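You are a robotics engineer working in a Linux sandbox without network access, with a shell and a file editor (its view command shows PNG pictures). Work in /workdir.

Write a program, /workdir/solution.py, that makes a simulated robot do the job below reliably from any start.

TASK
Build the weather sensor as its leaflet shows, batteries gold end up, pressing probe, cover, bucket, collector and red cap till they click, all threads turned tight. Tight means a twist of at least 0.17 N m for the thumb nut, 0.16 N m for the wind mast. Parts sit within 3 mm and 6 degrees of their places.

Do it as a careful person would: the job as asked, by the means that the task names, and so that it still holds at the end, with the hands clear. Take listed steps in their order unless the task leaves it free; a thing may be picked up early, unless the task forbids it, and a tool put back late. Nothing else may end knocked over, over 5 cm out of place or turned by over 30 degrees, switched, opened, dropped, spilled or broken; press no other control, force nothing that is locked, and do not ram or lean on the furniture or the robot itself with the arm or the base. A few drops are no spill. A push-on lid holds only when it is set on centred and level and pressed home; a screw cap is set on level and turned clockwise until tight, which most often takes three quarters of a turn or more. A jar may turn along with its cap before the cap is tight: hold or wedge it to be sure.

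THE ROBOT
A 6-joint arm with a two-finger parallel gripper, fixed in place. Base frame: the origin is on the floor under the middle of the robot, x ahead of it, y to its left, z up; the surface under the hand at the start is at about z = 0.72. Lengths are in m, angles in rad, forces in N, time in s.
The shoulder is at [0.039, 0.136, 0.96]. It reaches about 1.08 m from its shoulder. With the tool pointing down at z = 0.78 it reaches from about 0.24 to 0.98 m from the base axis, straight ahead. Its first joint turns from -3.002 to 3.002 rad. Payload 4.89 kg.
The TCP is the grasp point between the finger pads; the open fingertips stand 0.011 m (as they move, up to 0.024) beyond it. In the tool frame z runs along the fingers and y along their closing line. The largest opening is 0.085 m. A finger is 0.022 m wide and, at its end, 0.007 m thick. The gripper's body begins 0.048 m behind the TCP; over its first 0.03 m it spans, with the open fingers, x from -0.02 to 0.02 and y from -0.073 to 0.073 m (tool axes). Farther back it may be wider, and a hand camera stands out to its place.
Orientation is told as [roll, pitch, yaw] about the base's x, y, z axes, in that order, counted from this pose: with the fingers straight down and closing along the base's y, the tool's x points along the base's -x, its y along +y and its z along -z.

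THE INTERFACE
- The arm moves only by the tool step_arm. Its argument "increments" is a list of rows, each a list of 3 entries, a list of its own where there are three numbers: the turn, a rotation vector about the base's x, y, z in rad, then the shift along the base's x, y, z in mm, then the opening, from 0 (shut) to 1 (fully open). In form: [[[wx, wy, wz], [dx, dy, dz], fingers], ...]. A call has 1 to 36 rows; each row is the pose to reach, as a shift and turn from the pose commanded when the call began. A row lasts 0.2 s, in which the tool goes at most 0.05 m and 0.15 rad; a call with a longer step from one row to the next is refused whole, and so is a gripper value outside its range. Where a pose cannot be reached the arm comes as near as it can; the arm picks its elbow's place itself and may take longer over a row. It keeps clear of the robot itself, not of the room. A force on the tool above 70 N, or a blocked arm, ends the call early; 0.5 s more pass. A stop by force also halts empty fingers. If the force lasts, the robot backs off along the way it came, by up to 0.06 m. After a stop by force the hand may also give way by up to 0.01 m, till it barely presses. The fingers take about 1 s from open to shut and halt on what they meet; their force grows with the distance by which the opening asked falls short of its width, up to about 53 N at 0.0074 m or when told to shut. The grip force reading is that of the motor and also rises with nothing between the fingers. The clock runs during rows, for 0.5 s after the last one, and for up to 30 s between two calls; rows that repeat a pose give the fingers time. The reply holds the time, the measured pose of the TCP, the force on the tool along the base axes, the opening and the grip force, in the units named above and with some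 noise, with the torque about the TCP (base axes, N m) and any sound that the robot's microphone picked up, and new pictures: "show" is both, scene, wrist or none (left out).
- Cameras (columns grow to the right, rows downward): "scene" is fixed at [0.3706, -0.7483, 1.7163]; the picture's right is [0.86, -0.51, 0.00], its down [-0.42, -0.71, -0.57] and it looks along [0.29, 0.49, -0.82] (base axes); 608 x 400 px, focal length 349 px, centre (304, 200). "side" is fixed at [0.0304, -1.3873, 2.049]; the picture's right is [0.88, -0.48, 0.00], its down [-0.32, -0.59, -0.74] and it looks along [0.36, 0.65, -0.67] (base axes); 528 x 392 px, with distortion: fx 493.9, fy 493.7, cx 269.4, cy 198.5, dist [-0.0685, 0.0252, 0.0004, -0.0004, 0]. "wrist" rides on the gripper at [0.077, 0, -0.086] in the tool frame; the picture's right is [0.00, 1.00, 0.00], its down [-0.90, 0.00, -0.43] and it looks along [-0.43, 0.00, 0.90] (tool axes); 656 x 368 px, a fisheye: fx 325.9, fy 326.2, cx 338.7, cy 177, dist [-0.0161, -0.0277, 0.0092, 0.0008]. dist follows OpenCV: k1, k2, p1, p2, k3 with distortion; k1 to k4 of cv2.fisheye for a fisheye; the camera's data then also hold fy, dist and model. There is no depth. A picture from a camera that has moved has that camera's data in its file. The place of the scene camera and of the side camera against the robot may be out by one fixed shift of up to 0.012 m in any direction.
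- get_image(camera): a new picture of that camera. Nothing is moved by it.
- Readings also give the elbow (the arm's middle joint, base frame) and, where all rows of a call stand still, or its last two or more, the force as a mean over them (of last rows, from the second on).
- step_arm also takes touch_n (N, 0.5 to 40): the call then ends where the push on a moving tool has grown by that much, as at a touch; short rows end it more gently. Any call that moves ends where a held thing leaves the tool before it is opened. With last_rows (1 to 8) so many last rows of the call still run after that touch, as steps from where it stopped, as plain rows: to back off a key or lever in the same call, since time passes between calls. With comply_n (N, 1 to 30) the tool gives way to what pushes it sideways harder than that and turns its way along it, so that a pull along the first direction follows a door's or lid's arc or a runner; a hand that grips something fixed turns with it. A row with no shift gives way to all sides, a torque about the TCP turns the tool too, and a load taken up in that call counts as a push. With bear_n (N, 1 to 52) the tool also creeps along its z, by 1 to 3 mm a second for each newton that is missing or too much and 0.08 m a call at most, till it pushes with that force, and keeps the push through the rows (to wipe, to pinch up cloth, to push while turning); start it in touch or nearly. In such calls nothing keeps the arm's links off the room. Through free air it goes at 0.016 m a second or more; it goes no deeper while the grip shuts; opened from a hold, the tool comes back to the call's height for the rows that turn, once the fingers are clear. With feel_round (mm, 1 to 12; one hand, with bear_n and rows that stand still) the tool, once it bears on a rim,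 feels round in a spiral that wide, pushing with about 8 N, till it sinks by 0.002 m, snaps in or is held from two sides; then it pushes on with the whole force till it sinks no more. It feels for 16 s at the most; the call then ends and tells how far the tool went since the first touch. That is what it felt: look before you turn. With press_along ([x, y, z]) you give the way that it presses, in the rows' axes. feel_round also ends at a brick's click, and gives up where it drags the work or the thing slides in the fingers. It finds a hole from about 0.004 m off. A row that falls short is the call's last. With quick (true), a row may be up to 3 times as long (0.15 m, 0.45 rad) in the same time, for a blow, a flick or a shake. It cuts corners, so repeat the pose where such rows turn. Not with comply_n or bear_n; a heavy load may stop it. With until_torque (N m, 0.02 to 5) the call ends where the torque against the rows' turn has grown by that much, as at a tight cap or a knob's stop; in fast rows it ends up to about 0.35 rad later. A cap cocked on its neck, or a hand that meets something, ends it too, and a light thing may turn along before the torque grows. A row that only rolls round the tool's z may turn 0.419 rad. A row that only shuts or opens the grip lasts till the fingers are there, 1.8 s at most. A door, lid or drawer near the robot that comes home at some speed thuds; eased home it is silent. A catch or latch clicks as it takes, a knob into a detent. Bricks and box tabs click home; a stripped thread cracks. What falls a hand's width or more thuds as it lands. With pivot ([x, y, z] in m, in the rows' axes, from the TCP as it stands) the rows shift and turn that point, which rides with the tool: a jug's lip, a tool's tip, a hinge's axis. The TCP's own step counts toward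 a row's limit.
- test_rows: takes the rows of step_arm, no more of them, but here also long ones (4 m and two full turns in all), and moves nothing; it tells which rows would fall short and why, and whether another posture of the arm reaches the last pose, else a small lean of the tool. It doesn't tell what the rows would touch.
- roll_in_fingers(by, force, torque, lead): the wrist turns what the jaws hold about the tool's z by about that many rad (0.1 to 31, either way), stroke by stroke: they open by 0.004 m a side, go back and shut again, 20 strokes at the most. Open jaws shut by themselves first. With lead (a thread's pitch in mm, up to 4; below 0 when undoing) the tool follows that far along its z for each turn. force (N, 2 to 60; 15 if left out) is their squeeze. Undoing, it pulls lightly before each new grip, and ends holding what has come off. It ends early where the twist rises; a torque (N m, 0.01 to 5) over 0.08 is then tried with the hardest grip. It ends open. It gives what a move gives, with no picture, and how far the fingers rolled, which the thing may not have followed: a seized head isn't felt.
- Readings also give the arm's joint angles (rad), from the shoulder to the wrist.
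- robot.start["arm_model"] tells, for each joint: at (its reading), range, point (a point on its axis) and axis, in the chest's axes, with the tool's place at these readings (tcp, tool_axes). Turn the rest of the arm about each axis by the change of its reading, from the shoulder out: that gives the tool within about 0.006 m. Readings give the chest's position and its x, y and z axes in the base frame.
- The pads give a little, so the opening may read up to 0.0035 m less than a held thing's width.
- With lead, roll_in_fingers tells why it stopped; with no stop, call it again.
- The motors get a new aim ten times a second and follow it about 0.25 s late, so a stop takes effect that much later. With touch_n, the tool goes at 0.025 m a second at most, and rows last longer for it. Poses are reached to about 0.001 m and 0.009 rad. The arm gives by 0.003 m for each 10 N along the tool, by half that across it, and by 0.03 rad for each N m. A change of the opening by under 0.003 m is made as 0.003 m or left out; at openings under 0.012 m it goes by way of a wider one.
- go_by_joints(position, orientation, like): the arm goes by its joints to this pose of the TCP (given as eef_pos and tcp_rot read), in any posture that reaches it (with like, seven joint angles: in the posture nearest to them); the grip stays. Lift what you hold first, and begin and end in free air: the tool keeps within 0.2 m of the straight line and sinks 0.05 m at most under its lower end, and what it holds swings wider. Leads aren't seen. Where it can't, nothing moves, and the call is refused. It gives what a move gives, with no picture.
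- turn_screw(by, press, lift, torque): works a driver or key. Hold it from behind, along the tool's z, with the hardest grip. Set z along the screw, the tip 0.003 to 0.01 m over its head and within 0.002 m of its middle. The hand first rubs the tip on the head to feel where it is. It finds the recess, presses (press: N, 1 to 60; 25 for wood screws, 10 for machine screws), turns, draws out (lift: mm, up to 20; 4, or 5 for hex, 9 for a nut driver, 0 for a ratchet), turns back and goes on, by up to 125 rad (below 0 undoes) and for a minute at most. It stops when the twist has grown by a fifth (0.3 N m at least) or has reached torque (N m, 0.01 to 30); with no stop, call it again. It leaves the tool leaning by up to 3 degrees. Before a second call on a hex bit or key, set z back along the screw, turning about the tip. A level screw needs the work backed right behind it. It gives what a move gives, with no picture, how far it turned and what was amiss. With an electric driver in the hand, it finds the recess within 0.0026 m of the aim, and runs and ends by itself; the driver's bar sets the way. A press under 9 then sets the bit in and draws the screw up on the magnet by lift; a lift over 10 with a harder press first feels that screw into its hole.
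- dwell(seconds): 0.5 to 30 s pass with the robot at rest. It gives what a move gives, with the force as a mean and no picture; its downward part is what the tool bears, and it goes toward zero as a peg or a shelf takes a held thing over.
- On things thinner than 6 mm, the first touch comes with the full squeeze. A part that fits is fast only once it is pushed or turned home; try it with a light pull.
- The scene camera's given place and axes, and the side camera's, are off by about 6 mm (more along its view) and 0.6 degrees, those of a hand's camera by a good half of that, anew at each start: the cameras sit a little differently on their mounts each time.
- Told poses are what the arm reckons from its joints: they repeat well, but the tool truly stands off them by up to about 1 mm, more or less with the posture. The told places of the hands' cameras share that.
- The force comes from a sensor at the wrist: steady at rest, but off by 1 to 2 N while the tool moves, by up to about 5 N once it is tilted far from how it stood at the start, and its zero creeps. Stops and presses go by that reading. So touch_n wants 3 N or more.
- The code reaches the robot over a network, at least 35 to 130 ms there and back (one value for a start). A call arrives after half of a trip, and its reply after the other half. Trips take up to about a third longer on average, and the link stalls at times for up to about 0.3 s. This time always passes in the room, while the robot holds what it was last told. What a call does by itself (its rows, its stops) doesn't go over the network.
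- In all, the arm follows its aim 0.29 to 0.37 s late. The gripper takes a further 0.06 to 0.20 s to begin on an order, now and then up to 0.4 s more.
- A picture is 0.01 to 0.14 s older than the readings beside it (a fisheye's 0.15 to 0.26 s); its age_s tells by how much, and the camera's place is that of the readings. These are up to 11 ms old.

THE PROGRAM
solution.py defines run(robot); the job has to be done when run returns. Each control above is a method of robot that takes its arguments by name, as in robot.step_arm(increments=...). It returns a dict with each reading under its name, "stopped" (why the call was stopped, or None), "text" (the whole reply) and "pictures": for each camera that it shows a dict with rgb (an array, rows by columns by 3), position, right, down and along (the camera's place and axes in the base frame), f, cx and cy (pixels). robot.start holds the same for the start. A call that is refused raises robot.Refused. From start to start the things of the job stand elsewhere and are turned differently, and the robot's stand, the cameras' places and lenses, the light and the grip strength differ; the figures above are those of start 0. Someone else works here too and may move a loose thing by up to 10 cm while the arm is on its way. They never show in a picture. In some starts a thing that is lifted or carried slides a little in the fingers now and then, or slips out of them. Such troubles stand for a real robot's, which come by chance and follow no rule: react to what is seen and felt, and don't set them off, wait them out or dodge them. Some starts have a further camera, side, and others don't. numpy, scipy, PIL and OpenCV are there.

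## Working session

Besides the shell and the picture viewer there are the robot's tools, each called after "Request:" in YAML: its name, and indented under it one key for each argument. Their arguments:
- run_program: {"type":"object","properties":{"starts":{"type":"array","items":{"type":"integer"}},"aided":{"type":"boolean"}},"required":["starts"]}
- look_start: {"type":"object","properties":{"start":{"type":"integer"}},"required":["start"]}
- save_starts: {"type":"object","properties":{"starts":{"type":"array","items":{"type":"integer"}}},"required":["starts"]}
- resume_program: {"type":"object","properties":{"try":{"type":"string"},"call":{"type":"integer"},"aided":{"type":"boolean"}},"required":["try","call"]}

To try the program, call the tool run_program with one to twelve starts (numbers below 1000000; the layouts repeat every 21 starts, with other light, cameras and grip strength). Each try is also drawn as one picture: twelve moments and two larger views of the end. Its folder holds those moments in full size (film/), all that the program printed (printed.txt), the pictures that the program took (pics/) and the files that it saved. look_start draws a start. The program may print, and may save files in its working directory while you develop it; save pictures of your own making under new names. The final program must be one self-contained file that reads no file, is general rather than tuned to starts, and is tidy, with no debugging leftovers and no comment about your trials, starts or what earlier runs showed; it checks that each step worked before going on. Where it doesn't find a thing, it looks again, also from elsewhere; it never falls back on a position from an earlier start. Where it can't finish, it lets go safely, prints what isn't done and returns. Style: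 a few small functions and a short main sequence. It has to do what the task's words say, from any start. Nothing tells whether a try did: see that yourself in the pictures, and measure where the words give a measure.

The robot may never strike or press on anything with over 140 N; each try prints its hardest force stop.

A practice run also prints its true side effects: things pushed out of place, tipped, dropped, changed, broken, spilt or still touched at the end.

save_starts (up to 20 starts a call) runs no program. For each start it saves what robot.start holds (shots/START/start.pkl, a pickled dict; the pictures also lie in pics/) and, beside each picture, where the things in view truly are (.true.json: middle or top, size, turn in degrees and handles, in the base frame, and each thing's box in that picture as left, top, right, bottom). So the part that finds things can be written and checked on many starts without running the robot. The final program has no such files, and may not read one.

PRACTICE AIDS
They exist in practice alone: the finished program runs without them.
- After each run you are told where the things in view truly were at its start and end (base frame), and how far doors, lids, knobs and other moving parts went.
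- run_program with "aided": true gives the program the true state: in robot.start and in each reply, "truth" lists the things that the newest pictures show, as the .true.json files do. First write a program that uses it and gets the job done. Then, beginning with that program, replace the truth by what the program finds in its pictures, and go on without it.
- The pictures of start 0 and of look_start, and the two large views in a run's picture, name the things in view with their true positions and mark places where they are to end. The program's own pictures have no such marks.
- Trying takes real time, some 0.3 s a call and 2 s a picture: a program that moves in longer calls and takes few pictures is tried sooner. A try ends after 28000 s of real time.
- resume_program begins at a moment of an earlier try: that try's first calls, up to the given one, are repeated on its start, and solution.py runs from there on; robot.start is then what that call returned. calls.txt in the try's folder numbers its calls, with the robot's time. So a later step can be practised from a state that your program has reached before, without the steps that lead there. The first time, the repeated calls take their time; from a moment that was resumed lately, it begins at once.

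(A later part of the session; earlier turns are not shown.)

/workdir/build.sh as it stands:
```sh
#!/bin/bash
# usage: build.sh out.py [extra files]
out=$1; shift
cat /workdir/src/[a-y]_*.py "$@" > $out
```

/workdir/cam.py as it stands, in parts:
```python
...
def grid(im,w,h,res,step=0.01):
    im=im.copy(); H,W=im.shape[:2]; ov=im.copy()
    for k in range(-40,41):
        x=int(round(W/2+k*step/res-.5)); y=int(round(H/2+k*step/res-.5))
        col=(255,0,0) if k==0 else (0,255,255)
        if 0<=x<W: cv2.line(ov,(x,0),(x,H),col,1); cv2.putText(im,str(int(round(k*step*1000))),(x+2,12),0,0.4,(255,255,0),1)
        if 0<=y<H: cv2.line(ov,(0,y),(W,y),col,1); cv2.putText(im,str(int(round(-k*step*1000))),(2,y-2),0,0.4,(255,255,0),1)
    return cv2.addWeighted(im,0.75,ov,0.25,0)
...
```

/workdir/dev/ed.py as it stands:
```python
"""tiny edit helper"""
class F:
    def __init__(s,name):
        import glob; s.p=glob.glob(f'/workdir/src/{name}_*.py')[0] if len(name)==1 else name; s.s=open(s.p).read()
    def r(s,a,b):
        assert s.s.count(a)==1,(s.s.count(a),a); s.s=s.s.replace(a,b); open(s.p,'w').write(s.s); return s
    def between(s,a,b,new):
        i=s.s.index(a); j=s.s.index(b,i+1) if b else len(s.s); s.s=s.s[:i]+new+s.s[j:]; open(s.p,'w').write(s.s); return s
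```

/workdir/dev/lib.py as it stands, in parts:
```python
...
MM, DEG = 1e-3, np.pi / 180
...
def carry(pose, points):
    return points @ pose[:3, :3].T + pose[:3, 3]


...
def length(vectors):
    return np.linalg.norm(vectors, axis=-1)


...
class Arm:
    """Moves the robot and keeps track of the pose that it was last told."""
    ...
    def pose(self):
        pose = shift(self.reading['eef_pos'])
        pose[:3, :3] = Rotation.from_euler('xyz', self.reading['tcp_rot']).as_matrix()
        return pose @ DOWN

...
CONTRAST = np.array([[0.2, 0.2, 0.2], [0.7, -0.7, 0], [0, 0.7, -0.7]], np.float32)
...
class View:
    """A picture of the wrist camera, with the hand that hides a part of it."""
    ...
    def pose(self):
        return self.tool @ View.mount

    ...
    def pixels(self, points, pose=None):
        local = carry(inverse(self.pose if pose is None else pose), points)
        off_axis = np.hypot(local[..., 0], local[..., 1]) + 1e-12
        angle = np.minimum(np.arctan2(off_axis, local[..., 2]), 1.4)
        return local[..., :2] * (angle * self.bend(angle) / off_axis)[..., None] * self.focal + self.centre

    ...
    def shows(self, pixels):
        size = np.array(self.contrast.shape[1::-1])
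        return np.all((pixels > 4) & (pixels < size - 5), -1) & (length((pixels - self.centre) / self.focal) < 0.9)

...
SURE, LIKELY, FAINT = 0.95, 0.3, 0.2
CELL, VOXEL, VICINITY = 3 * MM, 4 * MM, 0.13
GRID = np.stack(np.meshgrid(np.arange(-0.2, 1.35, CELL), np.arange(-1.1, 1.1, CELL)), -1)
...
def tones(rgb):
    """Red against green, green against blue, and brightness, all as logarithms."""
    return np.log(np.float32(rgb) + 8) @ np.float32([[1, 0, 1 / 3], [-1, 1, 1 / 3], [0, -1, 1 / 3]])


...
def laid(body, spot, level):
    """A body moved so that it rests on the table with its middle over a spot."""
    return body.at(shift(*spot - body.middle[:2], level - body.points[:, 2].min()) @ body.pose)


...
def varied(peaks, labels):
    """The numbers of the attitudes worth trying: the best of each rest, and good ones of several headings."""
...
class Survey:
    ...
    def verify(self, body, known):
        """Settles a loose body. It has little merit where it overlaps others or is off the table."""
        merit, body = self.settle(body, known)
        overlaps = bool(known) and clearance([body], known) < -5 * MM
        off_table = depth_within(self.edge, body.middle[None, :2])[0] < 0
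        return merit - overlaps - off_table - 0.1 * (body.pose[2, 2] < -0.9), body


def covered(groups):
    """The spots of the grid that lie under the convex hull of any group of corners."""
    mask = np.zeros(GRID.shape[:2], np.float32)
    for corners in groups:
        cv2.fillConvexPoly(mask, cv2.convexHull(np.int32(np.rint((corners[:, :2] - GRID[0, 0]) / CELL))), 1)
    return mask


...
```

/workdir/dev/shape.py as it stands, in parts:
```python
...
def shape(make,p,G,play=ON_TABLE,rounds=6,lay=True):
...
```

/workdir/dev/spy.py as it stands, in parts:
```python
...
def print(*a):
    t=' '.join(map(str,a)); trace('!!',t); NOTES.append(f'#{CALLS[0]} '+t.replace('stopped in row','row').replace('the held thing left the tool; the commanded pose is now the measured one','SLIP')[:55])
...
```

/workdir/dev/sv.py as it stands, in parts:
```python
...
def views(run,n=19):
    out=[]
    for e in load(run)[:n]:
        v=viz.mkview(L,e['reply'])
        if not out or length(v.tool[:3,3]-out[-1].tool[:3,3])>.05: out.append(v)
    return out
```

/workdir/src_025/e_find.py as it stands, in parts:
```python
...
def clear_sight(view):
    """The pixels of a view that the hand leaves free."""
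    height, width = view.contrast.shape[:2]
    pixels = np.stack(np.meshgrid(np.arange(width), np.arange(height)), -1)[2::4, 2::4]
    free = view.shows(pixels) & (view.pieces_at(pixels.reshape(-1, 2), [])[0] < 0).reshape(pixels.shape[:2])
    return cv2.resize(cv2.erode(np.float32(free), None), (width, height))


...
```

```bash
cd /workdir && sed -n 18,110p runs/025_start88/trace.txt | cut -c1-200 | grep -v -E 'matches (leaflet|collector|plate|mast|cover|rotor|guard|vane|bucket|nut|cap|battery|block)'; grep -n -B12 -A30 'guard is not where' runs/025_start101/trace.txt | cut -c1-200 | grep -v -E 'matches (leaflet|collector|plate|mast|cover|rotor|vane|bucket|nut|cap|battery|block)'
```

```text
== 0 probe at call 56 real 531s cpu 88s rss 460
  matches probe [('', 0.99, 594, 56, 0)]
  inspected probe [594.0, 56.0, 728.0] [0.75, 0.66, 0.0] pic 30 []
 pick probe r=0.536 up=0 lean=0 open=36 hold=15.9
  fit approach probe q=0.62 moved [-0.4, -0.1, 0.0, 0.0, -0.0, -0.3] pic 31
  #68 seize<pick  t=170 (590.9,53.4,50.2) F=[0.2, -0.4, 0.2] Tz=0.02 w=36.0 g=0
  #69 seize<pick {'touch_n': 5} t=172 (590.9,53.4,24.9) F=[0.2, -0.8, 0.3] Tz=0.03 w=36.0 g=0
  #70 seize<pick  t=174 (590.9,53.4,24.9) F=[0.0, -0.6, 0.3] Tz=0.02 w=16.0 g=60
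  fit seize probe q=0.35 moved [-0.1, 0.0, -0.0, 0.0, -0.0, -0.4] pic 32
  #72 pick<relocate  t=176 (590.6,53.3,46.8) F=[0.3, -0.3, -0.3] Tz=0.0 w=16.0 g=60
  set_down probe (605.9,469.9,7.7) [101.0, 90.0, 0.0]
  low_route (21, [57, 57, 57, 57, 57, 54, 41, 57, 50, 41, 43])
  fit measure_held probe q=0.53 moved [0.1, -0.0, 0.0, -0.0, -0.0, -0.0] pic 33
  fit measure_held probe q=0.61 moved [0.2, -0.0, -0.1, -0.0, -0.5, 0.2] pic 33
  fit measure_held probe q=0.58 moved [-1.3, -0.3, -0.4, -0.0, -3.0, -0.0] pic 33
  fit measure_held probe q=0.36 moved [-3.5, 0.2, 0.0, -0.0, -3.0, 1.0] pic 33
  fit measure_held probe q=0.11 moved [-0.9, 0.7, 0.1, -0.0, -0.9, 2.0] pic 33
  #75 set_down<relocate  t=183 (601.0,496.4,32.6) F=[0.2, -0.3, 0.3] Tz=0.02 w=16.0 g=59
  #76 set_down<relocate {'touch_n': 3} t=186 (601.0,496.5,25.0) F=[0.5, -0.4, 0.6] Tz=0.02 w=16.0 g=60 stopped in row 7: TOUCH
  #77 release<set_down  t=187 (601.0,496.5,25.0) F=[0.1, -0.4, 0.4] Tz=0.03 w=36.0 g=0
  #78 release<set_down  t=188 (601.2,496.3,75.0) F=[0.1, -0.8, -0.3] Tz=0.02 w=36.0 g=0
  matches probe [('', 0.88, 602, 501, 0), ('', 0.0, 612, 458, 0), ('', -0.01, 622, 499, 0), ('', -0.08, 583, 486, 0), ('', -0.17, 583, 468, 0), ('', -0.23, 631, 469, 0)]
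  inspected probe [602.0, 501.0, 728.0] [-0.19, 0.98, 0.0] pic 37 []
 pick probe r=0.738 up=0 lean=40 open=36 hold=15.9
  fit approach probe q=0.00 moved [0.0, 0.0, 0.0, 0.0, 0.0, 0.0] pic 38
!! probe: the probe is not where it was
  #90 let_go<complete  t=220 (588.6,570.4,103.0) F=[-2.3, 1.0, 0.8] Tz=0.2 w=35.6 g=0
  matches bracket [('', 1.62, 724, -50, 1)]
  fit find_bracket bracket q=0.89 moved [0.1, 0.1, 0.0, 0.0, 0.0, -0.0] pic 56 mount [ 84.1   3.  -91.5]
  matches probe [('', 1.07, 701, 512, 0)]
  matches probe [('', 1.07, 700, 512, 0)]
  inspected probe [700.0, 512.0, 728.0] [0.96, -0.28, 0.0] pic 60 []
== 0 probe at call 135 real 866s cpu 162s rss 460
  matches probe [('', 1.06, 700, 512, 0)]
  inspected probe [700.0, 512.0, 728.0] [0.96, -0.28, 0.0] pic 64 []
 pick probe r=0.820 up=0 lean=0 open=36 hold=15.9
  fit approach probe q=0.65 moved [0.2, 0.1, 0.0, 0.0, 0.0, -0.7] pic 65
  #147 seize<pick  t=360 (696.9,514.1,49.9) F=[0.2, -0.2, -0.3] Tz=0.01 w=35.6 g=0
  #148 seize<pick {'touch_n': 5} t=362 (696.6,513.6,24.1) F=[0.1, 0.3, 0.8] Tz=0.02 w=35.6 g=0
  #149 seize<pick  t=364 (697.0,513.5,25.4) F=[0.1, 0.0, 0.1] Tz=0.01 w=15.7 g=59
  fit seize probe q=0.42 moved [0.1, 0.6, -0.0, 0.0, -0.0, -0.7] pic 66
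  #151 pick<relocate  t=366 (696.7,513.7,46.8) F=[0.0, -0.4, -0.3] Tz=0.01 w=15.7 g=59
  set_down probe (615.2,538.0,7.7) [-36.0, 90.0, 0.0]
  low_route (3, [41, 43])
  fit measure_held probe q=0.42 moved [0.0, 0.0, -0.0, -0.0, -0.0, 0.1] pic 67
  fit measure_held probe q=0.41 moved [0.2, 0.1, -0.4, 0.0, 0.4, 0.6] pic 67
  fit measure_held probe q=0.31 moved [-1.6, 0.2, -0.2, -0.0, -2.4, 0.8] pic 67
  fit measure_held probe q=0.25 moved [-3.7, 0.5, 0.3, -0.0, -2.4, 1.7] pic 67
  fit measure_held probe q=0.08 moved [-0.0, 0.5, -0.1, -0.0, 0.0, 0.5] pic 67
  #154 set_down<relocate  t=370 (637.0,522.1,33.3) F=[0.2, -0.2, 0.1] Tz=0.02 w=15.7 g=60
  #155 set_down<relocate {'touch_n': 3} t=372 (637.1,522.0,25.3) F=[0.2, -0.4, 0.0] Tz=0.01 w=15.7 g=60 stopped in row 7: TOUCH
  #156 release<set_down  t=373 (637.1,522.0,25.3) F=[0.2, -0.4, 0.1] Tz=0.02 w=36.0 g=0
  #157 release<set_down  t=374 (636.9,522.1,75.8) F=[0.6, -0.1, -0.3] Tz=0.01 w=36.0 g=0
  matches probe [('', 0.96, 640, 520, 0)]
  inspected probe [640.0, 520.0, 728.0] [0.79, -0.61, 0.0] pic 71 []
 pick probe r=0.779 up=0 lean=40 open=36 hold=15.9
  fit approach probe q=0.57 moved [-0.3, -0.3, 0.0, -0.0, 0.0, 0.7] pic 72
  #169 seize<pick  t=403 (657.4,507.4,45.5) F=[2.0, -2.0, -1.8] Tz=0.01 w=36.4 g=0
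  #170 seize<pick {'touch_n': 5} t=406 (644.7,517.0,26.8) F=[2.0, -1.9, -2.4] Tz=0.0 w=36.4 g=0
  #171 seize<pick  t=407 (644.7,517.2,25.9) F=[2.0, -1.9, -1.9] Tz=0.01 w=15.7 g=60
  fit seize probe q=0.46 moved [0.1, 0.9, 0.1, 0.1, 0.0, -0.2] pic 73
  #173 pick<relocate  t=409 (656.1,508.0,42.9) F=[1.7, -2.3, -2.4] Tz=-0.06 w=15.7 g=60
  set_down probe (640.0,520.0,-0.2) [-37.5, 0.0, 0.0]
  low_route (13, [47, 53, 57, 59, 60, 58, 55])
  fit measure_held probe q=0.49 moved [0.1, 0.0, 0.0, -0.1, 0.1, 0.1] pic 74
  fit measure_held probe q=0.68 moved [-1.8, 0.1, 1.6, -0.4, 1.7, 0.5] pic 74
  fit measure_held probe q=0.55 moved [-6.2, 0.3, 0.6, -0.5, -1.8, 0.6] pic 74
  fit measure_held probe q=0.28 moved [-0.1, 0.2, 0.0, -0.5, 0.2, 0.6] pic 74
  fit measure_held probe q=0.21 moved [-0.1, 0.2, -0.1, -0.5, 0.1, 0.5] pic 74
  #176 set_down<relocate  t=415 (622.6,532.8,43.3) F=[-2.2, 1.3, 1.9] Tz=0.08 w=15.7 g=60
  #177 set_down<relocate {'touch_n': 3} t=417 (622.5,533.0,35.7) F=[-3.1, 2.0, 2.8] Tz=0.08 w=15.7 g=59 stopped in row 7: TOUCH
  #178 release<set_down  t=419 (622.5,533.0,35.7) F=[-3.0, 1.8, 2.7] Tz=0.08 w=35.6 g=0
  #179 release<set_down  t=420 (590.4,556.9,66.8) F=[-2.4, 1.4, 2.6] Tz=0.07 w=35.6 g=0
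  matches probe [('', 0.84, 637, 521, 1), ('', 0.17, 640, 499, 0), ('', 0.09, 654, 537, 0), ('', -0.02, 660, 514, 0), ('', -0.14, 615, 530, 0), ('', -0.38, 621, 493, 0)]
569-   foot True [0.2, -0.2, 0.8, -0.1, -0.1, -0.0]
570-  #572 release<fasten  t=1520 (615.4,-538.4,137.1) F=[0.3, 0.1, 0.7] Tz=0.0 w=12.0 g=0
571-  #573 release<fasten  t=1522 (615.0,-537.9,187.4) F=[0.2, 0.2, -0.3] Tz=-0.04 w=12.0 g=0
572-  #574 press_with_fingertips<fasten  t=1524 (579.7,-558.7,159.9) F=[-0.3, 0.0, 0.7] Tz=0.01 w=75.2 g=0
573-  #575 press_with_fingertips<fasten  t=1525 (579.7,-558.7,160.0) F=[0.1, 0.1, 0.8] Tz=0.0 w=75.2 g=0
574-  #576 press_with_fingertips<fasten {'touch_n': 5} t=1527 (579.9,-558.7,140.8) F=[0.2, 0.1, 1.0] Tz=0.0 w=75.6 g=0 stopped in row 7: TOUCH
575-  #577 press<press_with_fingertips {'bear_n': 25} t=1530 (580.6,-559.0,138.8) F=[-1.9, 5.5, 25.8] Tz=-0.02 w=75.2 g=12 heard: snap
576-  #578 press_with_fingertips<fasten  t=1531 (579.4,-557.6,165.8) F=[0.6, 0.1, 0.3] Tz=-0.02 w=75.2 g=0 stopped in row 3: the held thing left the tool
577-  fit confirm collector q=0.92 moved [-0.5, 1.0, 0.0, 0.1, 0.0, -0.0] pic 175
578-== 15 guard at call 579 real 2817s cpu 224s rss 461
579- pick guard r=0.805 up=1 lean=0 open=34 hold=14
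580-  fit approach guard q=0.02 moved [3.0, -0.6, 0.0, 0.0, 0.0, -0.0] pic 176
581:!! guard: the guard is not where it was
582-  #582 let_go<complete  t=1538 (319.7,-761.4,135.8) F=[0.5, 0.0, -0.2] Tz=-0.01 w=34.4 g=0
583-  matches bracket [('', 1.54, 717, -422, 1)]
584-  fit find_bracket bracket q=0.82 moved [-0.0, 0.0, 0.0, 0.0, 0.0, -0.0] pic 192 mount [ 78.5   1.8 -84.1]
588-  matches guard [('', 1.25, 260, -792, 1)]
593-  matches guard [('', 1.45, 260, -792, 1)]
594-  inspected guard [260.0, -792.0, 728.0] [0.0, 0.0, 1.0] pic 196 []
595-== 15 guard at call 625 real 2958s cpu 266s rss 463
596- pick guard r=0.817 up=1 lean=0 open=34 hold=14
597-  fit approach guard q=0.93 moved [-0.1, 0.2, 0.0, 0.0, 0.0, -0.0] pic 197
598-  #628 seize<pick  t=1661 (260.0,-792.3,61.3) F=[-0.2, 0.4, 0.0] Tz=0.01 w=33.6 g=0
599-  #629 seize<pick {'touch_n': 5} t=1663 (259.7,-792.1,35.8) F=[0.0, -0.4, 0.8] Tz=0.01 w=33.6 g=0
600-  #630 seize<pick  t=1665 (259.7,-792.2,36.1) F=[0.2, -0.5, 1.7] Tz=0.0 w=13.6 g=44
601-  fit seize guard q=0.91 moved [0.5, -0.3, 0.0, -0.0, 0.0, 0.0] pic 198
602-  #632 pick<fetch  t=1667 (259.6,-791.8,58.3) F=[0.1, 0.3, -0.3] Tz=-0.02 w=13.6 g=44
603-  low_route (20, [53, 52, 52, 52, 54, 80, 122, 167, 180, 180])
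604-  fit measure_held guard q=0.32 moved [-0.1, 0.0, 0.0, -0.0, -0.1, 0.0] pic 199
605-  fit measure_held guard q=0.68 moved [-0.5, -0.0, 2.5, 0.0, 0.7, -0.0] pic 199
606-  fit measure_held guard q=0.70 moved [-0.5, -0.1, -1.3, 0.0, 0.6, -0.0] pic 199
607-  fit measure_held guard q=0.68 moved [-0.6, -0.1, -5.2, 0.0, 0.5, -0.0] pic 199
608-  fit measure_held guard q=0.55 moved [3.0, 0.2, 1.2, 0.0, -2.3, 0.0] pic 199
609-  fit insert bracket q=0.93 moved [0.0, -0.5, 0.0, 0.0, 0.0, -0.1] pic 199
610-  #635 line_up<insert {'touch_n': 8} t=1675 (579.9,-559.0,167.8) F=[0.1, -0.1, 0.6] Tz=0.0 w=13.6 g=44
611-  #636 line_up<insert  t=1676 (580.1,-558.0,167.6) F=[0.1, -0.1, 0.4] Tz=-0.01 w=13.6 g=44
```

View /workdir/runs/025_start87/film.png

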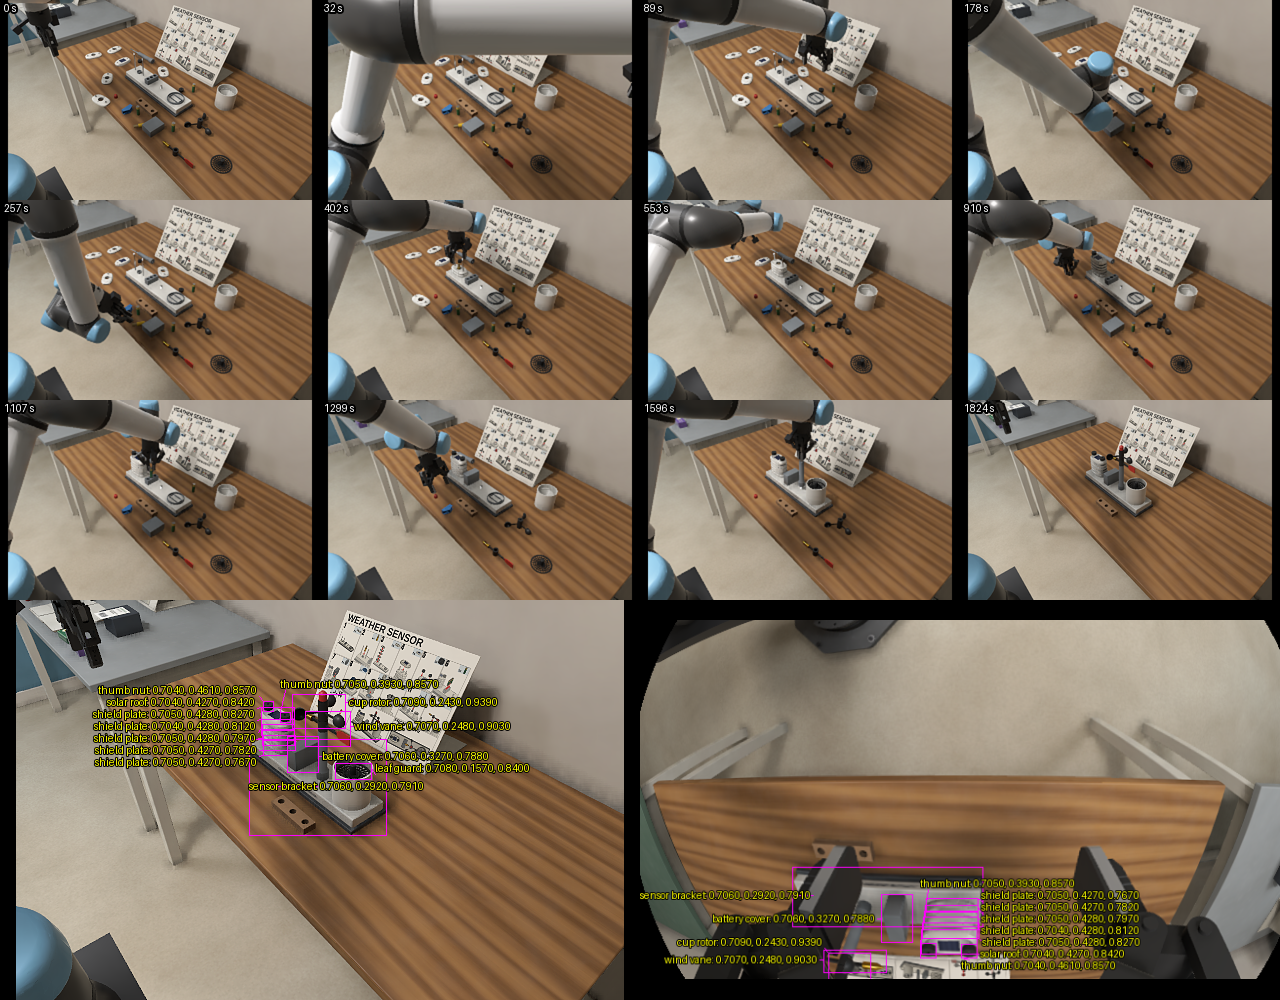

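```bash
cd /workdir && ls v | head -80; ls runs/025_start87 runs/025_start87/film; for s in 99 101 87 82 84 86 88 89 90 92; do echo "--- $s: snaps $(grep -c 'snap' runs/025_start$s/trace.txt) tight $(grep -c 'rose to the torque' runs/025_start$s/trace.txt) other sounds: $(grep -o 'heard: [a-z ,]*' runs/025_start$s/trace.txt | sed 's/ stopped.*//' | sort | uniq -c | tr '\n' ';')"; done
```

```text
a.png
a.txt
b.png
b.txt
c.png
close.pkl
dim_battery.pkl
dim_bucket.pkl
dim_cap.pkl
dim_probe.pkl
dim_vane.pkl
insp_25_382.pkl
insp_25_389.pkl
insp_25_411.pkl
insp_25_415.pkl
insp_25_422.pkl
insp_25_429.pkl
insp_25_577.pkl
insp_27_326.pkl
insp_27_347.pkl
insp_27_351.pkl
insp_27_358.pkl
insp_27_382.pkl
insp_27_450.pkl
insp_27_486.pkl
insp_27_490.pkl
insp_27_661.pkl
insp_29_115.pkl
insp_29_207.pkl
insp_29_265.pkl
insp_29_387.pkl
insp_29_410.pkl
insp_29_414.pkl
insp_29_421.pkl
insp_29_494.pkl
insp_29_498.pkl
insp_29_576.pkl
insp_29_652.pkl
insp_32_305.pkl
insp_32_313.pkl
insp_32_414.pkl
insp_32_437.pkl
insp_35_399.pkl
insp_35_406.pkl
insp_35_430.pkl
insp_35_434.pkl
insp_35_441.pkl
insp_35_503.pkl
insp_35_507.pkl
insp_35_511.pkl
insp_35_516.pkl
insp_35_523.pkl
insp_39_311.pkl
insp_39_334.pkl
insp_39_410.pkl
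insp_39_414.pkl
insp_39_421.pkl
insp_39_563.pkl
insp_40_396.pkl
insp_40_403.pkl
insp_40_425.pkl
insp_40_432.pkl
insp_40_498.pkl
insp_41_366.pkl
insp_41_370.pkl
insp_41_445.pkl
insp_41_546.pkl
insp_50_373.pkl
insp_55_261.pkl
insp_61_326.pkl
m11a.txt
m11b.txt
m1a.txt
m1b.txt
o0.png
o1.png
o1.txt
o10.png
o11.png
o12.png
runs/025_start87:
calls.txt
film
film.png
log.pkl
pics
printed.txt
solution.py
trace.txt
views.pkl

runs/025_start87/film:
00_0s.png
01_32s.png
02_89s.png
03_178s.png
04_257s.png
05_402s.png
06_553s.png
07_910s.png
08_1107s.png
09_1299s.png
10_1596s.png
11_1824s.png
--- 99: snaps 5 tight 3 other sounds:       5 heard: snap;
--- 101: snaps 5 tight 3 other sounds:       5 heard: snap;
--- 87: snaps 5 tight 3 other sounds:       5 heard: snap;
--- 82: snaps 5 tight 3 other sounds:       5 heard: snap;
--- 84: snaps 5 tight 3 other sounds:       5 heard: snap;
--- 86: snaps 5 tight 3 other sounds:       5 heard: snap;
--- 88: snaps 5 tight 3 other sounds:       5 heard: snap;
--- 89: snaps 5 tight 3 other sounds:       5 heard: snap;
--- 90: snaps 5 tight 3 other sounds:       5 heard: snap;
--- 92: snaps 5 tight 3 other sounds:       5 heard: snap;
```

```bash
cd /workdir && ls v | grep -v insp_ | tr '\n' ' '; echo; ls pics old dev | tr '\n' ' '; echo; find . -iname '*leaf*' | head; ls runs | head -20; ls runs/00[0-2]_start*/ | head -60
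```

```text
a.png a.txt b.png b.txt c.png close.pkl dim_battery.pkl dim_bucket.pkl dim_cap.pkl dim_probe.pkl dim_vane.pkl m11a.txt m11b.txt m1a.txt m1b.txt o0.png o1.png o1.txt o10.png o11.png o12.png o19.png o2.png o2.txt o3.png o4.png o5.png o6.png o7.png o8.png o9.png p1a.txt p1b.txt scenes0.png scenes1.png world0.pkl world1.pkl world10.pkl world11.pkl world12.pkl world13.pkl world14.pkl world15.pkl world16.pkl world17.pkl world18.pkl world19.pkl world2.pkl world20.pkl world3.pkl world4.pkl world5.pkl world6.pkl world7.pkl world8.pkl world9.pkl 
dev: arm1.py b1.py b2.py base.py c1.py cal0.pkl crop.py d1.py d2.py d3.py d4.py d5.py d6.py dimfit.py dims.py drop.py drop2.py dry.py e2.py e3.py e4.py ed.py f1.py f2.py fake.py fl.sh h1.py hand.py hs.py i1.py i2.py lib.py log.pkl m1.py m10.py m11.py m4.py m5.py m6.py m7.py m8.py m9.py p1.py p2.py p3.py p4.py p5.py p6.py p7.py r1.py r2.py s1.py s2.py s3.py s4.py shape.py showlog.py spy.py st.py state.py sv.py t1.py t2.py tr.sh two.sh viz.py w0.py w1.py z1.py z2.py z3.py z4.py  old: g_handle.py src_a  pics: 
014_start0
014_start1
014_start10
014_start11
014_start2
014_start3
014_start4
014_start5
014_start6
014_start7
014_start8
014_start9
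015_start0
015_start2
015_start4
015_start7
016_start0
016_start2
016_start4
016_start7ls: cannot access 'runs/00[0-2]_start*/': No such file or directory
```

```bash
cd /workdir && ./build.sh dev/lib.py && cat > dev/lf.py <<'E'
import pickle, sys
from lib import *
def load(run):
    out=[]
    with open(f'../runs/{run}/views.pkl','rb') as f:
        while True:
            try: out.append(pickle.load(f))
            except EOFError: return out
rows=[]
for run in sys.argv[1:]:
    recs=load(run); best=[]
    for n,d in enumerate(recs):
        lp=[p for k,p in d['things'] if k=='leaflet']
        if not lp: continue
        r=dict(d['reply']); p=dict(r['pictures']['wrist']); p['rgb']=cv2.imdecode(p['rgb'],1); r['pictures']={'wrist':p}
        View.mount=d['mount']; tool=Arm(type('R',(),dict(start=r))).pose; v=View(r,tool)
        u,w=np.meshgrid(np.linspace(-.21,.21,1200),np.linspace(1,0,900))
        corners=carry(lp[0],np.array([(x,.15*t,.285*t) for x in(-.2,0,.2) for t in(0.05,.5,.95)]))
        px=v.pixels(corners); s=v.shows(px).mean(); area=cv2.contourArea(cv2.convexHull(np.float32(px)))
        if s>.6: best.append((area*s*s,n,v,lp[0],d['mount']))
    best.sort(key=lambda b:-b[0])
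    for a,n,v,lp,m in best[:1]:
        View.mount=m
        pts=carry(lp,np.dstack([u,.15*w,.285*w])); im=cv2.remap(v.picture['rgb'],np.float32(v.pixels(pts)),None,cv2.INTER_CUBIC)
        print(run,n,a); cv2.imwrite(f'../v/leaf_{run}.png',im[...,::-1])
E
cd dev && python lf.py 025_start87 025_start99 025_start84 025_start88 025_start82 025_start101
```

```text
025_start87 179 23642.27363898768
025_start99 194 26098.118044709834
025_start84 138 33106.5477839706
025_start88 51 42297.88882935516
025_start82 94 26595.433492566768
025_start101 223 27855.225751449456
```

View /workdir/v/leaf_025_start88.png

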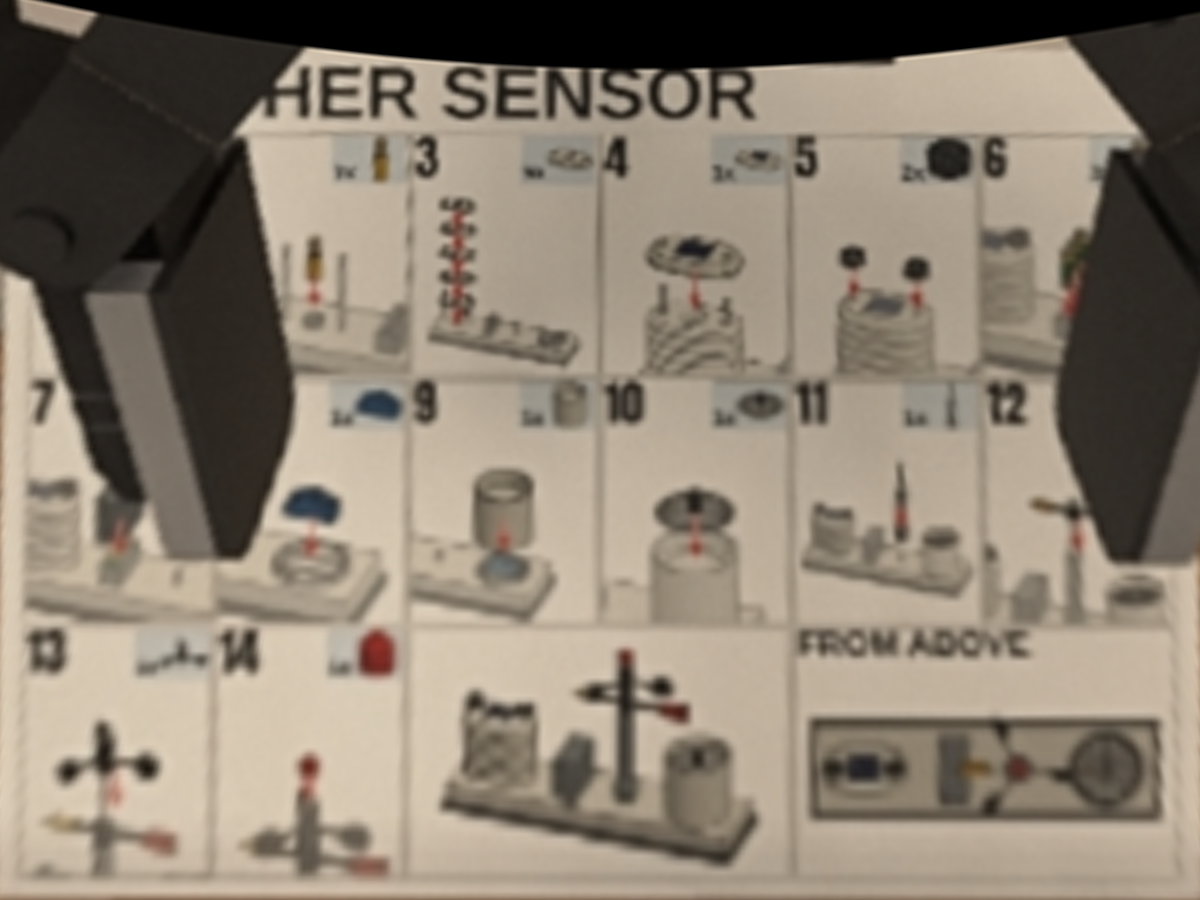

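```bash
cd /workdir && ./build.sh /tmp/final.py && python - <<'E'
import ast,re,collections
s=open('/tmp/final.py').read(); t=ast.parse(s)
print('lines',s.count('\n'),'long',[i+1 for i,l in enumerate(s.split('\n')) if len(l)>120], 'trailing',[i+1 for i,l in enumerate(s.split('\n')) if l!=l.rstrip()])
used=collections.Counter(n.id for n in ast.walk(t) if isinstance(n,ast.Name) and isinstance(n.ctx,ast.Load))
attrs=collections.Counter(n.attr for n in ast.walk(t) if isinstance(n,ast.Attribute) and isinstance(n.ctx,ast.Load))
for n in t.body:
    names=[]
    if isinstance(n,(ast.Import,ast.ImportFrom)): names=[(a.asname or a.name) for a in n.names]
    elif isinstance(n,(ast.FunctionDef,ast.ClassDef)): names=[n.name]
    elif isinstance(n,ast.Assign): names=[x.id for tg in n.targets for x in ast.walk(tg) if isinstance(x,ast.Name)]
    for x in names:
        if not used[x]: print('unused',x)
    if isinstance(n,ast.ClassDef):
        for m in n.body:
            if isinstance(m,ast.FunctionDef) and not m.name.startswith('__') and not attrs[m.name]: print('unused method',n.name,m.name)
for f in ast.walk(t):
    if isinstance(f,ast.FunctionDef):
        loads={n.id for n in ast.walk(f) if isinstance(n,ast.Name) and isinstance(n.ctx,ast.Load)}
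        stores={n.id for n in ast.walk(f) if isinstance(n,ast.Name) and isinstance(n.ctx,ast.Store)}|{a.arg for a in f.args.args}
        u=stores-loads-{'_','self'}
        if u: print('unused local',f.name,u)
print('longest',sorted(((f.end_lineno-f.lineno+1,f.name) for f in ast.walk(t) if isinstance(f,ast.FunctionDef)),reverse=True)[:8])
print([l.strip() for l in s.split('\n') if re.search(r'\b(open\(|truth|pickle|print\(|sleep|start \d|trial|debug)',l)])
E
grep -n '#' /tmp/final.py
```

```text
lines 1762 long [] trailing []
unused run
longest [(40, 'fit'), (39, 'route'), (31, 'low_route'), (24, 'fetch'), (22, 'propped'), (21, 'drag_plan'), (20, 'matches'), (19, 'get_bearings')]
["print(f'{steps[0].kind}: {trouble}')", "print('Not done:', ', '.join(step.kind for step in steps))"]
26:# ---------------------------------------------------------------- poses (4 x 4 matrices, metres)
92:# ---------------------------------------------------------------- solids
184:# ---------------------------------------------------------------- shapes (mm, upright, foot at 0)
282:# The turn in degrees after which a part looks the same again; round parts are tried every 15.
323:# ---------------------------------------------------------------- the arm
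437:# ---------------------------------------------------------------- measuring by outlines
460:    mount = None  # The camera's pose in the tool frame, the same for all views.
591:# ---------------------------------------------------------------- finding things on the table
602:# The ways that a part can lie besides upright, as turns in degrees about its x and y.
608:# Parts whose ends differ only by the shade at the edge of their second piece: the weights of the
609:# light at some pixels from that edge, and the weighted sum that tells the one end from the other.
847:# ---------------------------------------------------------------- planning moves and grasps
1230:# ---------------------------------------------------------------- looking around
1233:# Kinds that look alike are searched together, so that the better match wins at each place.
1365:# ---------------------------------------------------------------- handling parts
1499:# ---------------------------------------------------------------- mounting
1508:    spins: bool = False  # It turns freely on its seat.
1509:    feels: bool = False  # It catches so close to its seat that it always has to feel its way in.
1510:    thread: tuple = ()   # The pitch in mm and the torque to reach in N m.
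1511:    proud: float = 5.0   # How high it may stand above its seat before it is fastened.
1512:    drop: float = 0.0    # The height from which it is left to slide down by itself.
```

```bash
cd /workdir && ./build.sh solution.py && cmp solution.py /tmp/final.py && grep -c 'development only' solution.py; md5sum solution.py; head -5 runs/025_start87/calls.txt | cut -c1-200; grep -c -i snap runs/025_start87/calls.txt; df -h /workdir | tail -1
```

```text
0
b2135b20add66c4762e5962faa3404c5  solution.py
1 1.1 s step_arm
2 4.2 s step_arm
3 5.2 s step_arm
4 6.9 s step_arm
5 7.8 s step_arm
0
/dev/vda        252G   15G   67G  18% /
```

Request:
run_program:
  starts: [106,112,114,115,116,117,118,119,121,123,125]
  aided: false

```text
start 106: the simulator could not run this start; take another

start 112: the simulator could not run this start; take another

start 114: the simulator could not run this start; take another

start 115: the simulator could not run this start; take another

start 116: the simulator could not run this start; take another

start 117: the simulator could not run this start; take another

start 118: the simulator could not run this start; take another

start 119: the simulator could not run this start; take another

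start 121: the simulator could not run this start; take another

start 123: the simulator could not run this start; take another

start 125: the simulator could not run this start; take another
```

```bash
cd /workdir; free -m; ps aux --sort=-rss | head -8 | cut -c1-170; ls -dt runs/* | head -14; ls -la runs/026* 2>/dev/null | head -30; df -h /workdir /tmp | tail -2; python -c "import solution; print('imports', callable(solution.run))"; rm -rf __pycache__
```

```text
               total        used        free      shared  buff/cache   available
Mem:            3984         366        3630          13         223        3618
Swap:              0           0           0
USER       PID %CPU %MEM    VSZ   RSS TTY      STAT START   TIME COMMAND
root         1  0.4  0.3  67352 14480 ?        S<Ll Jan01   6:11 /process_api --firecracker-init --addr 0.0.0.0:2024 --max-ws-buffer-size 32768 --block-local-connections 
agent     4478  0.0  0.1   7112  4232 ?        R    01:58   0:00 ps aux --sort=-rss
agent     4473  0.0  0.0   6268  3524 ?        S    01:58   0:00 bash /dev/fd/3
agent      451  0.0  0.0   6268  3500 ?        Ss   Jan01   0:00 bash /dev/fd/3
agent     4480  0.0  0.0   7696  3396 ?        S    01:58   0:00 cut -c1-170
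agent     4479  0.0  0.0   7696  3244 ?        S    01:58   0:00 head -8
runs/026_start123
runs/026_start115
runs/026_start114
runs/026_start125
runs/026_start106
runs/026_start116
runs/026_start118
runs/026_start117
runs/026_start121
runs/026_start112
runs/026_start119
runs/025_start101
runs/025_start88
runs/025_start86
runs/026_start106:
total 100
drwxr-xr-x   4 agent agent  4096 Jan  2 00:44 .
drwxr-xr-x 113 agent agent  4096 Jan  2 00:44 ..
drwxr-xr-x   2 agent agent  4096 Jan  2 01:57 .link
drwxr-xr-x   2 agent agent  4096 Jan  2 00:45 pics
-rw-r--r--   1 agent agent     0 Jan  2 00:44 printed.txt
-rw-r--r--   1 agent agent 83210 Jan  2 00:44 solution.py

runs/026_start112:
total 100
drwxr-xr-x   4 agent agent  4096 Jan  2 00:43 .
drwxr-xr-x 113 agent agent  4096 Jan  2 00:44 ..
drwxr-xr-x   2 agent agent  4096 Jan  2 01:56 .link
drwxr-xr-x   2 agent agent  4096 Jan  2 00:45 pics
-rw-r--r--   1 agent agent     0 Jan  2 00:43 printed.txt
-rw-r--r--   1 agent agent 83210 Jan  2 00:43 solution.py

runs/026_start114:
total 100
drwxr-xr-x   4 agent agent  4096 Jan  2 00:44 .
drwxr-xr-x 113 agent agent  4096 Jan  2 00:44 ..
drwxr-xr-x   2 agent agent  4096 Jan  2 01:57 .link
drwxr-xr-x   2 agent agent  4096 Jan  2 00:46 pics
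-rw-r--r--   1 agent agent     0 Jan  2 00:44 printed.txt
-rw-r--r--   1 agent agent 83210 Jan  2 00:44 solution.py

runs/026_start115:
total 100
drwxr-xr-x   4 agent agent  4096 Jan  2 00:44 .
/dev/vda        252G   15G   67G  18% /
/dev/vda        252G   15G   67G  18% /
imports True
```

```bash
cd /workdir && for d in runs/026_start*; do echo "$d pics $(ls $d/pics | wc -l) last $(ls -t --time-style=+%T -l $d/pics | sed -n 2p | awk '{print $6,$7}') printed: $(cat $d/printed.txt | head -3 | tr '\n' ';')"; done; for d in runs/025_start*; do echo "$d pics $(ls $d/pics | wc -l) $(stat -c %y $d/solution.py | cut -c12-19) -> $(stat -c %y $d/film.png | cut -c12-19) $(grep '^== end' $d/trace.txt)"; done; uptime
```

```text
runs/026_start106 pics 60 last 00:00:00 000_scene.json printed: 
runs/026_start112 pics 60 last 00:00:00 000_scene.json printed: 
runs/026_start114 pics 60 last 00:00:00 000_scene.json printed: 
runs/026_start115 pics 60 last 00:00:00 000_scene.json printed: 
runs/026_start116 pics 60 last 00:00:00 000_scene.json printed: 
runs/026_start117 pics 60 last 00:00:00 000_scene.json printed: 
runs/026_start118 pics 60 last 00:00:00 000_scene.json printed: 
runs/026_start119 pics 58 last 00:00:00 000_scene.json printed: 
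runs/026_start121 pics 60 last 00:00:00 000_scene.json printed: 
runs/026_start123 pics 60 last 00:00:00 000_scene.json printed: 
runs/026_start125 pics 60 last 00:00:00 000_scene.json printed: 
runs/025_start101 pics 462 23:36:25 -> 00:00:00 == end  at call 743 real 3428s cpu 280s rss 463
runs/025_start82 pics 316 23:35:39 -> 00:00:00 == end  at call 564 real 3029s cpu 155s rss 460
runs/025_start84 pics 350 23:37:00 -> 00:00:00 == end  at call 616 real 2997s cpu 162s rss 460
runs/025_start86 pics 434 23:36:27 -> 00:00:00 == end  at call 664 real 3286s cpu 308s rss 461
runs/025_start87 pics 398 23:36:50 -> 00:00:00 == end  at call 674 real 3189s cpu 193s rss 461
runs/025_start88 pics 434 23:35:39 -> 00:00:00 == end  at call 688 real 3425s cpu 294s rss 460
runs/025_start89 pics 354 23:36:15 -> 00:00:00 == end  at call 612 real 3129s cpu 159s rss 461
runs/025_start90 pics 344 23:35:39 -> 00:00:00 == end  at call 575 real 3039s cpu 166s rss 461
runs/025_start92 pics 316 23:36:26 -> 00:00:00 == end  at call 527 real 2986s cpu 147s rss 461
runs/025_start99 pics 420 23:35:40 -> 00:00:00 == end  at call 716 real 3240s cpu 185s rss 461
 01:58:28 up 20:42,  0 users,  load average: 5.73, 17.52, 20.87
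```

```bash
cd /workdir && PYTHONPATH=dev python - <<'E'
from ed import F
F('d').r("""        self.picture = picture = reading['pictures']['wrist']
""","""        picture = reading['pictures']['wrist']
        self.rgb, self.distortion = picture['rgb'], picture['dist']
""").r("""        self.contrast = picture['rgb'].astype(np.float32) @ CONTRAST.T
""","").r("self.picture['dist'][::-1]","self.distortion[::-1]").r("self.contrast.shape[1::-1]","self.rgb.shape[1::-1]").r(
"cv2.remap(view.contrast, at, None, cv2.INTER_LINEAR), steps)","cv2.remap(np.float32(view.rgb), at, None, cv2.INTER_LINEAR), steps @ CONTRAST)")
F('e').r("""    pictures = [tones(cv2.GaussianBlur(view.picture['rgb'], (3, 3), 0)) for view in views]
    samples = np.reshape([picture[::4, ::4] for picture in pictures], (-1, 3))
""","""    pictures = [cv2.GaussianBlur(view.rgb, (3, 3), 0) for view in views]
    samples = tones(np.reshape([picture[::4, ::4] for picture in pictures], (-1, 3)))
""").r("""    for picture in pictures:
        picture -= wood
""","""    for picture in map(tones, pictures):
        picture -= wood
""").r("""(1 + (((picture[:, :, None] - hues) / np.float32([0.12, 0.15, 0.3])) ** 2).sum(-1) / 4) ** -4
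""","""np.dstack([(1 + (picture - hue) ** 2 @ np.float32([0.24, 0.3, 0.6]) ** -2) ** -4 for hue in hues])
""").r("view.contrast.shape[:2]","view.rgb.shape[:2]").r(
"np.log(cv2.blur(view.contrast, (2, 2))[spots[:, seen, 1], spots[:, seen, 0], 0] + 1)",
"np.log(cv2.blur(np.float32(view.rgb) @ CONTRAST[0], (2, 2))[spots[:, seen, 1], spots[:, seen, 0]] + 1)").between(
"    def layer(self, height):","    def table_edge",'''    def blend(self, points):
        """For each hue, the share (of 255) of the views that show it at each point of a grid."""
        total = 0
        for view, shares in zip(self.views, self.shares):
            weight = np.float32(np.sum((points - view.pose[:3, 3]) ** 2, -1, keepdims=True) ** -2)
            total += weight * cv2.remap(shares, np.float32(view.pixels(points)), None, cv2.INTER_LINEAR)
        return np.moveaxis(np.uint8(255 * total[..., :-1] / (total[..., -1:] + 255)), -1, 0).copy()

    def layer(self, height):
        """The blend of the views in a level plane."""
        step = round((height - self.level) / (6 * MM))
        if step not in self.layers:
            points = np.dstack([GRID, np.full(GRID.shape[:2], self.level + step * 6 * MM)])
            self.layers[step] = np.hstack([self.blend(strip) for strip in np.array_split(points, 12)])
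        return self.layers[step]

''').between("        scores = np.empty((len(bodies)","        return sorted(found, key=merit_of",'''        area = cv2.erode(covered([self.edge]), None, iterations=3) > 0
        if around is not None:
            area &= length(GRID - around[:2]) < VICINITY
        spots, scores = GRID[area], np.empty((len(bodies), area.sum()), np.float16)
        for score, (height, filters) in zip(scores, map(templates, bodies)):
            score[:] = np.min([cv2.filter2D(self.layer(height)[hue] * free / 255, -1, kernel)[area]
                               for hue, kernel in filters], 0)
        best, found, sure = scores.max(0), [], []
        while len(sure) < count and len(found) < 4 * count + 2 and np.any(best > 0.05):
            near = (length(spots - spots[best.argmax()]) < 0.03) & (best > 0)
            peaks, places = scores[:, near].max(1), spots[near][scores[:, near].argmax(1)]
            leads = [laid(bodies[i], places[i], self.level) for i in varied(peaks, labels)]
            found.append(max((self.verify(lead, known + sure) for lead in leads), key=merit_of))
            sure = [body for merit, body in found if merit > SURE]
            best *= 1 - cv2.dilate(covered([found[-1][1].points, leads[0].points]), None, iterations=3)[area]
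''')
E
grep -n 'contrast\|\.picture\b' src/*.py; awk 'length>120{print FILENAME": "FNR}' src/*.py; ./build.sh dev/lib.py; cd dev; python mem.py lib 025_start82; cat > cmpmem.py <<'E'
import sys,pickle,numpy as np
for run in sys.argv[1:]:
    a,b=(pickle.load(open(f'../v/mem_{l}_{run}.pkl','rb')) for l in('lib_old','lib'))
    print(run,len(a),len(b),[k for k,_ in a]==[k for k,_ in b],'max mm',round(max(abs(p[:3,3]-q[:3,3]).max() for (_,p),(_,q) in zip(a,b))*1e3,3),'rot',round(max(abs(p[:3,:3]-q[:3,:3]).max() for (_,p),(_,q) in zip(a,b)),4))
E
python cmpmem.py 025_start82
```

```text
src/e_find.py: 123
  start        {'RssAnon': 56, 'VmHWM': 106} cpu 1
  find_bracket {'RssAnon': 147, 'VmHWM': 253} cpu 6
  calibrate    {'RssAnon': 161, 'VmHWM': 253} cpu 9
  take_stock   {'RssAnon': 201, 'VmHWM': 286} cpu 69
025_start82 17 27 22 level 0.7199 mount [ 77.51   4.58 -91.38]
025_start82 23 23 True max mm 0.507 rot 1.8302
```

```bash
cd /workdir && sed -n 123p src/e_find.py && PYTHONPATH=dev python - <<'E'
from ed import F
F('e').r("""        self.shares = [np.uint8(255 * np.dstack([shares, np.ones_like(shares[..., 0])]) * clear_sight(view)[..., None])
""","""        self.shares = [np.uint8(255 * np.dstack([shares, np.ones_like(shares[..., 0])]) * clear_sight(view)[..., None])
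""")
E
cd dev; cat > cmpmem.py <<'E'
import sys,pickle,numpy as np
for run in sys.argv[1:]:
    a,b=(pickle.load(open(f'../v/mem_{l}_{run}.pkl','rb')) for l in('lib_old','lib'))
    print(run,len(a),len(b),[k for k,_ in a]==[k for k,_ in b],[(k,round(abs(p[:3,3]-q[:3,3]).max()*1e3,2),round(abs(p[:3,:3]-q[:3,:3]).max(),3),round(float(p[:3,2]@q[:3,2]),3)) for (k,p),(_,q) in zip(a,b) if abs(p[:3,3]-q[:3,3]).max()>2e-4 or abs(p[:3,:3]-q[:3,:3]).max()>.01])
E
python cmpmem.py 025_start82
```

```text
            light = np.log(cv2.blur(np.float32(view.rgb) @ CONTRAST[0], (2, 2))[spots[:, seen, 1], spots[:, seen, 0]] + 1)
025_start82 23 23 True [('plate', np.float64(0.02), np.float64(1.83), 1.0), ('probe', np.float64(0.51), np.float64(0.011), 1.0)]
```

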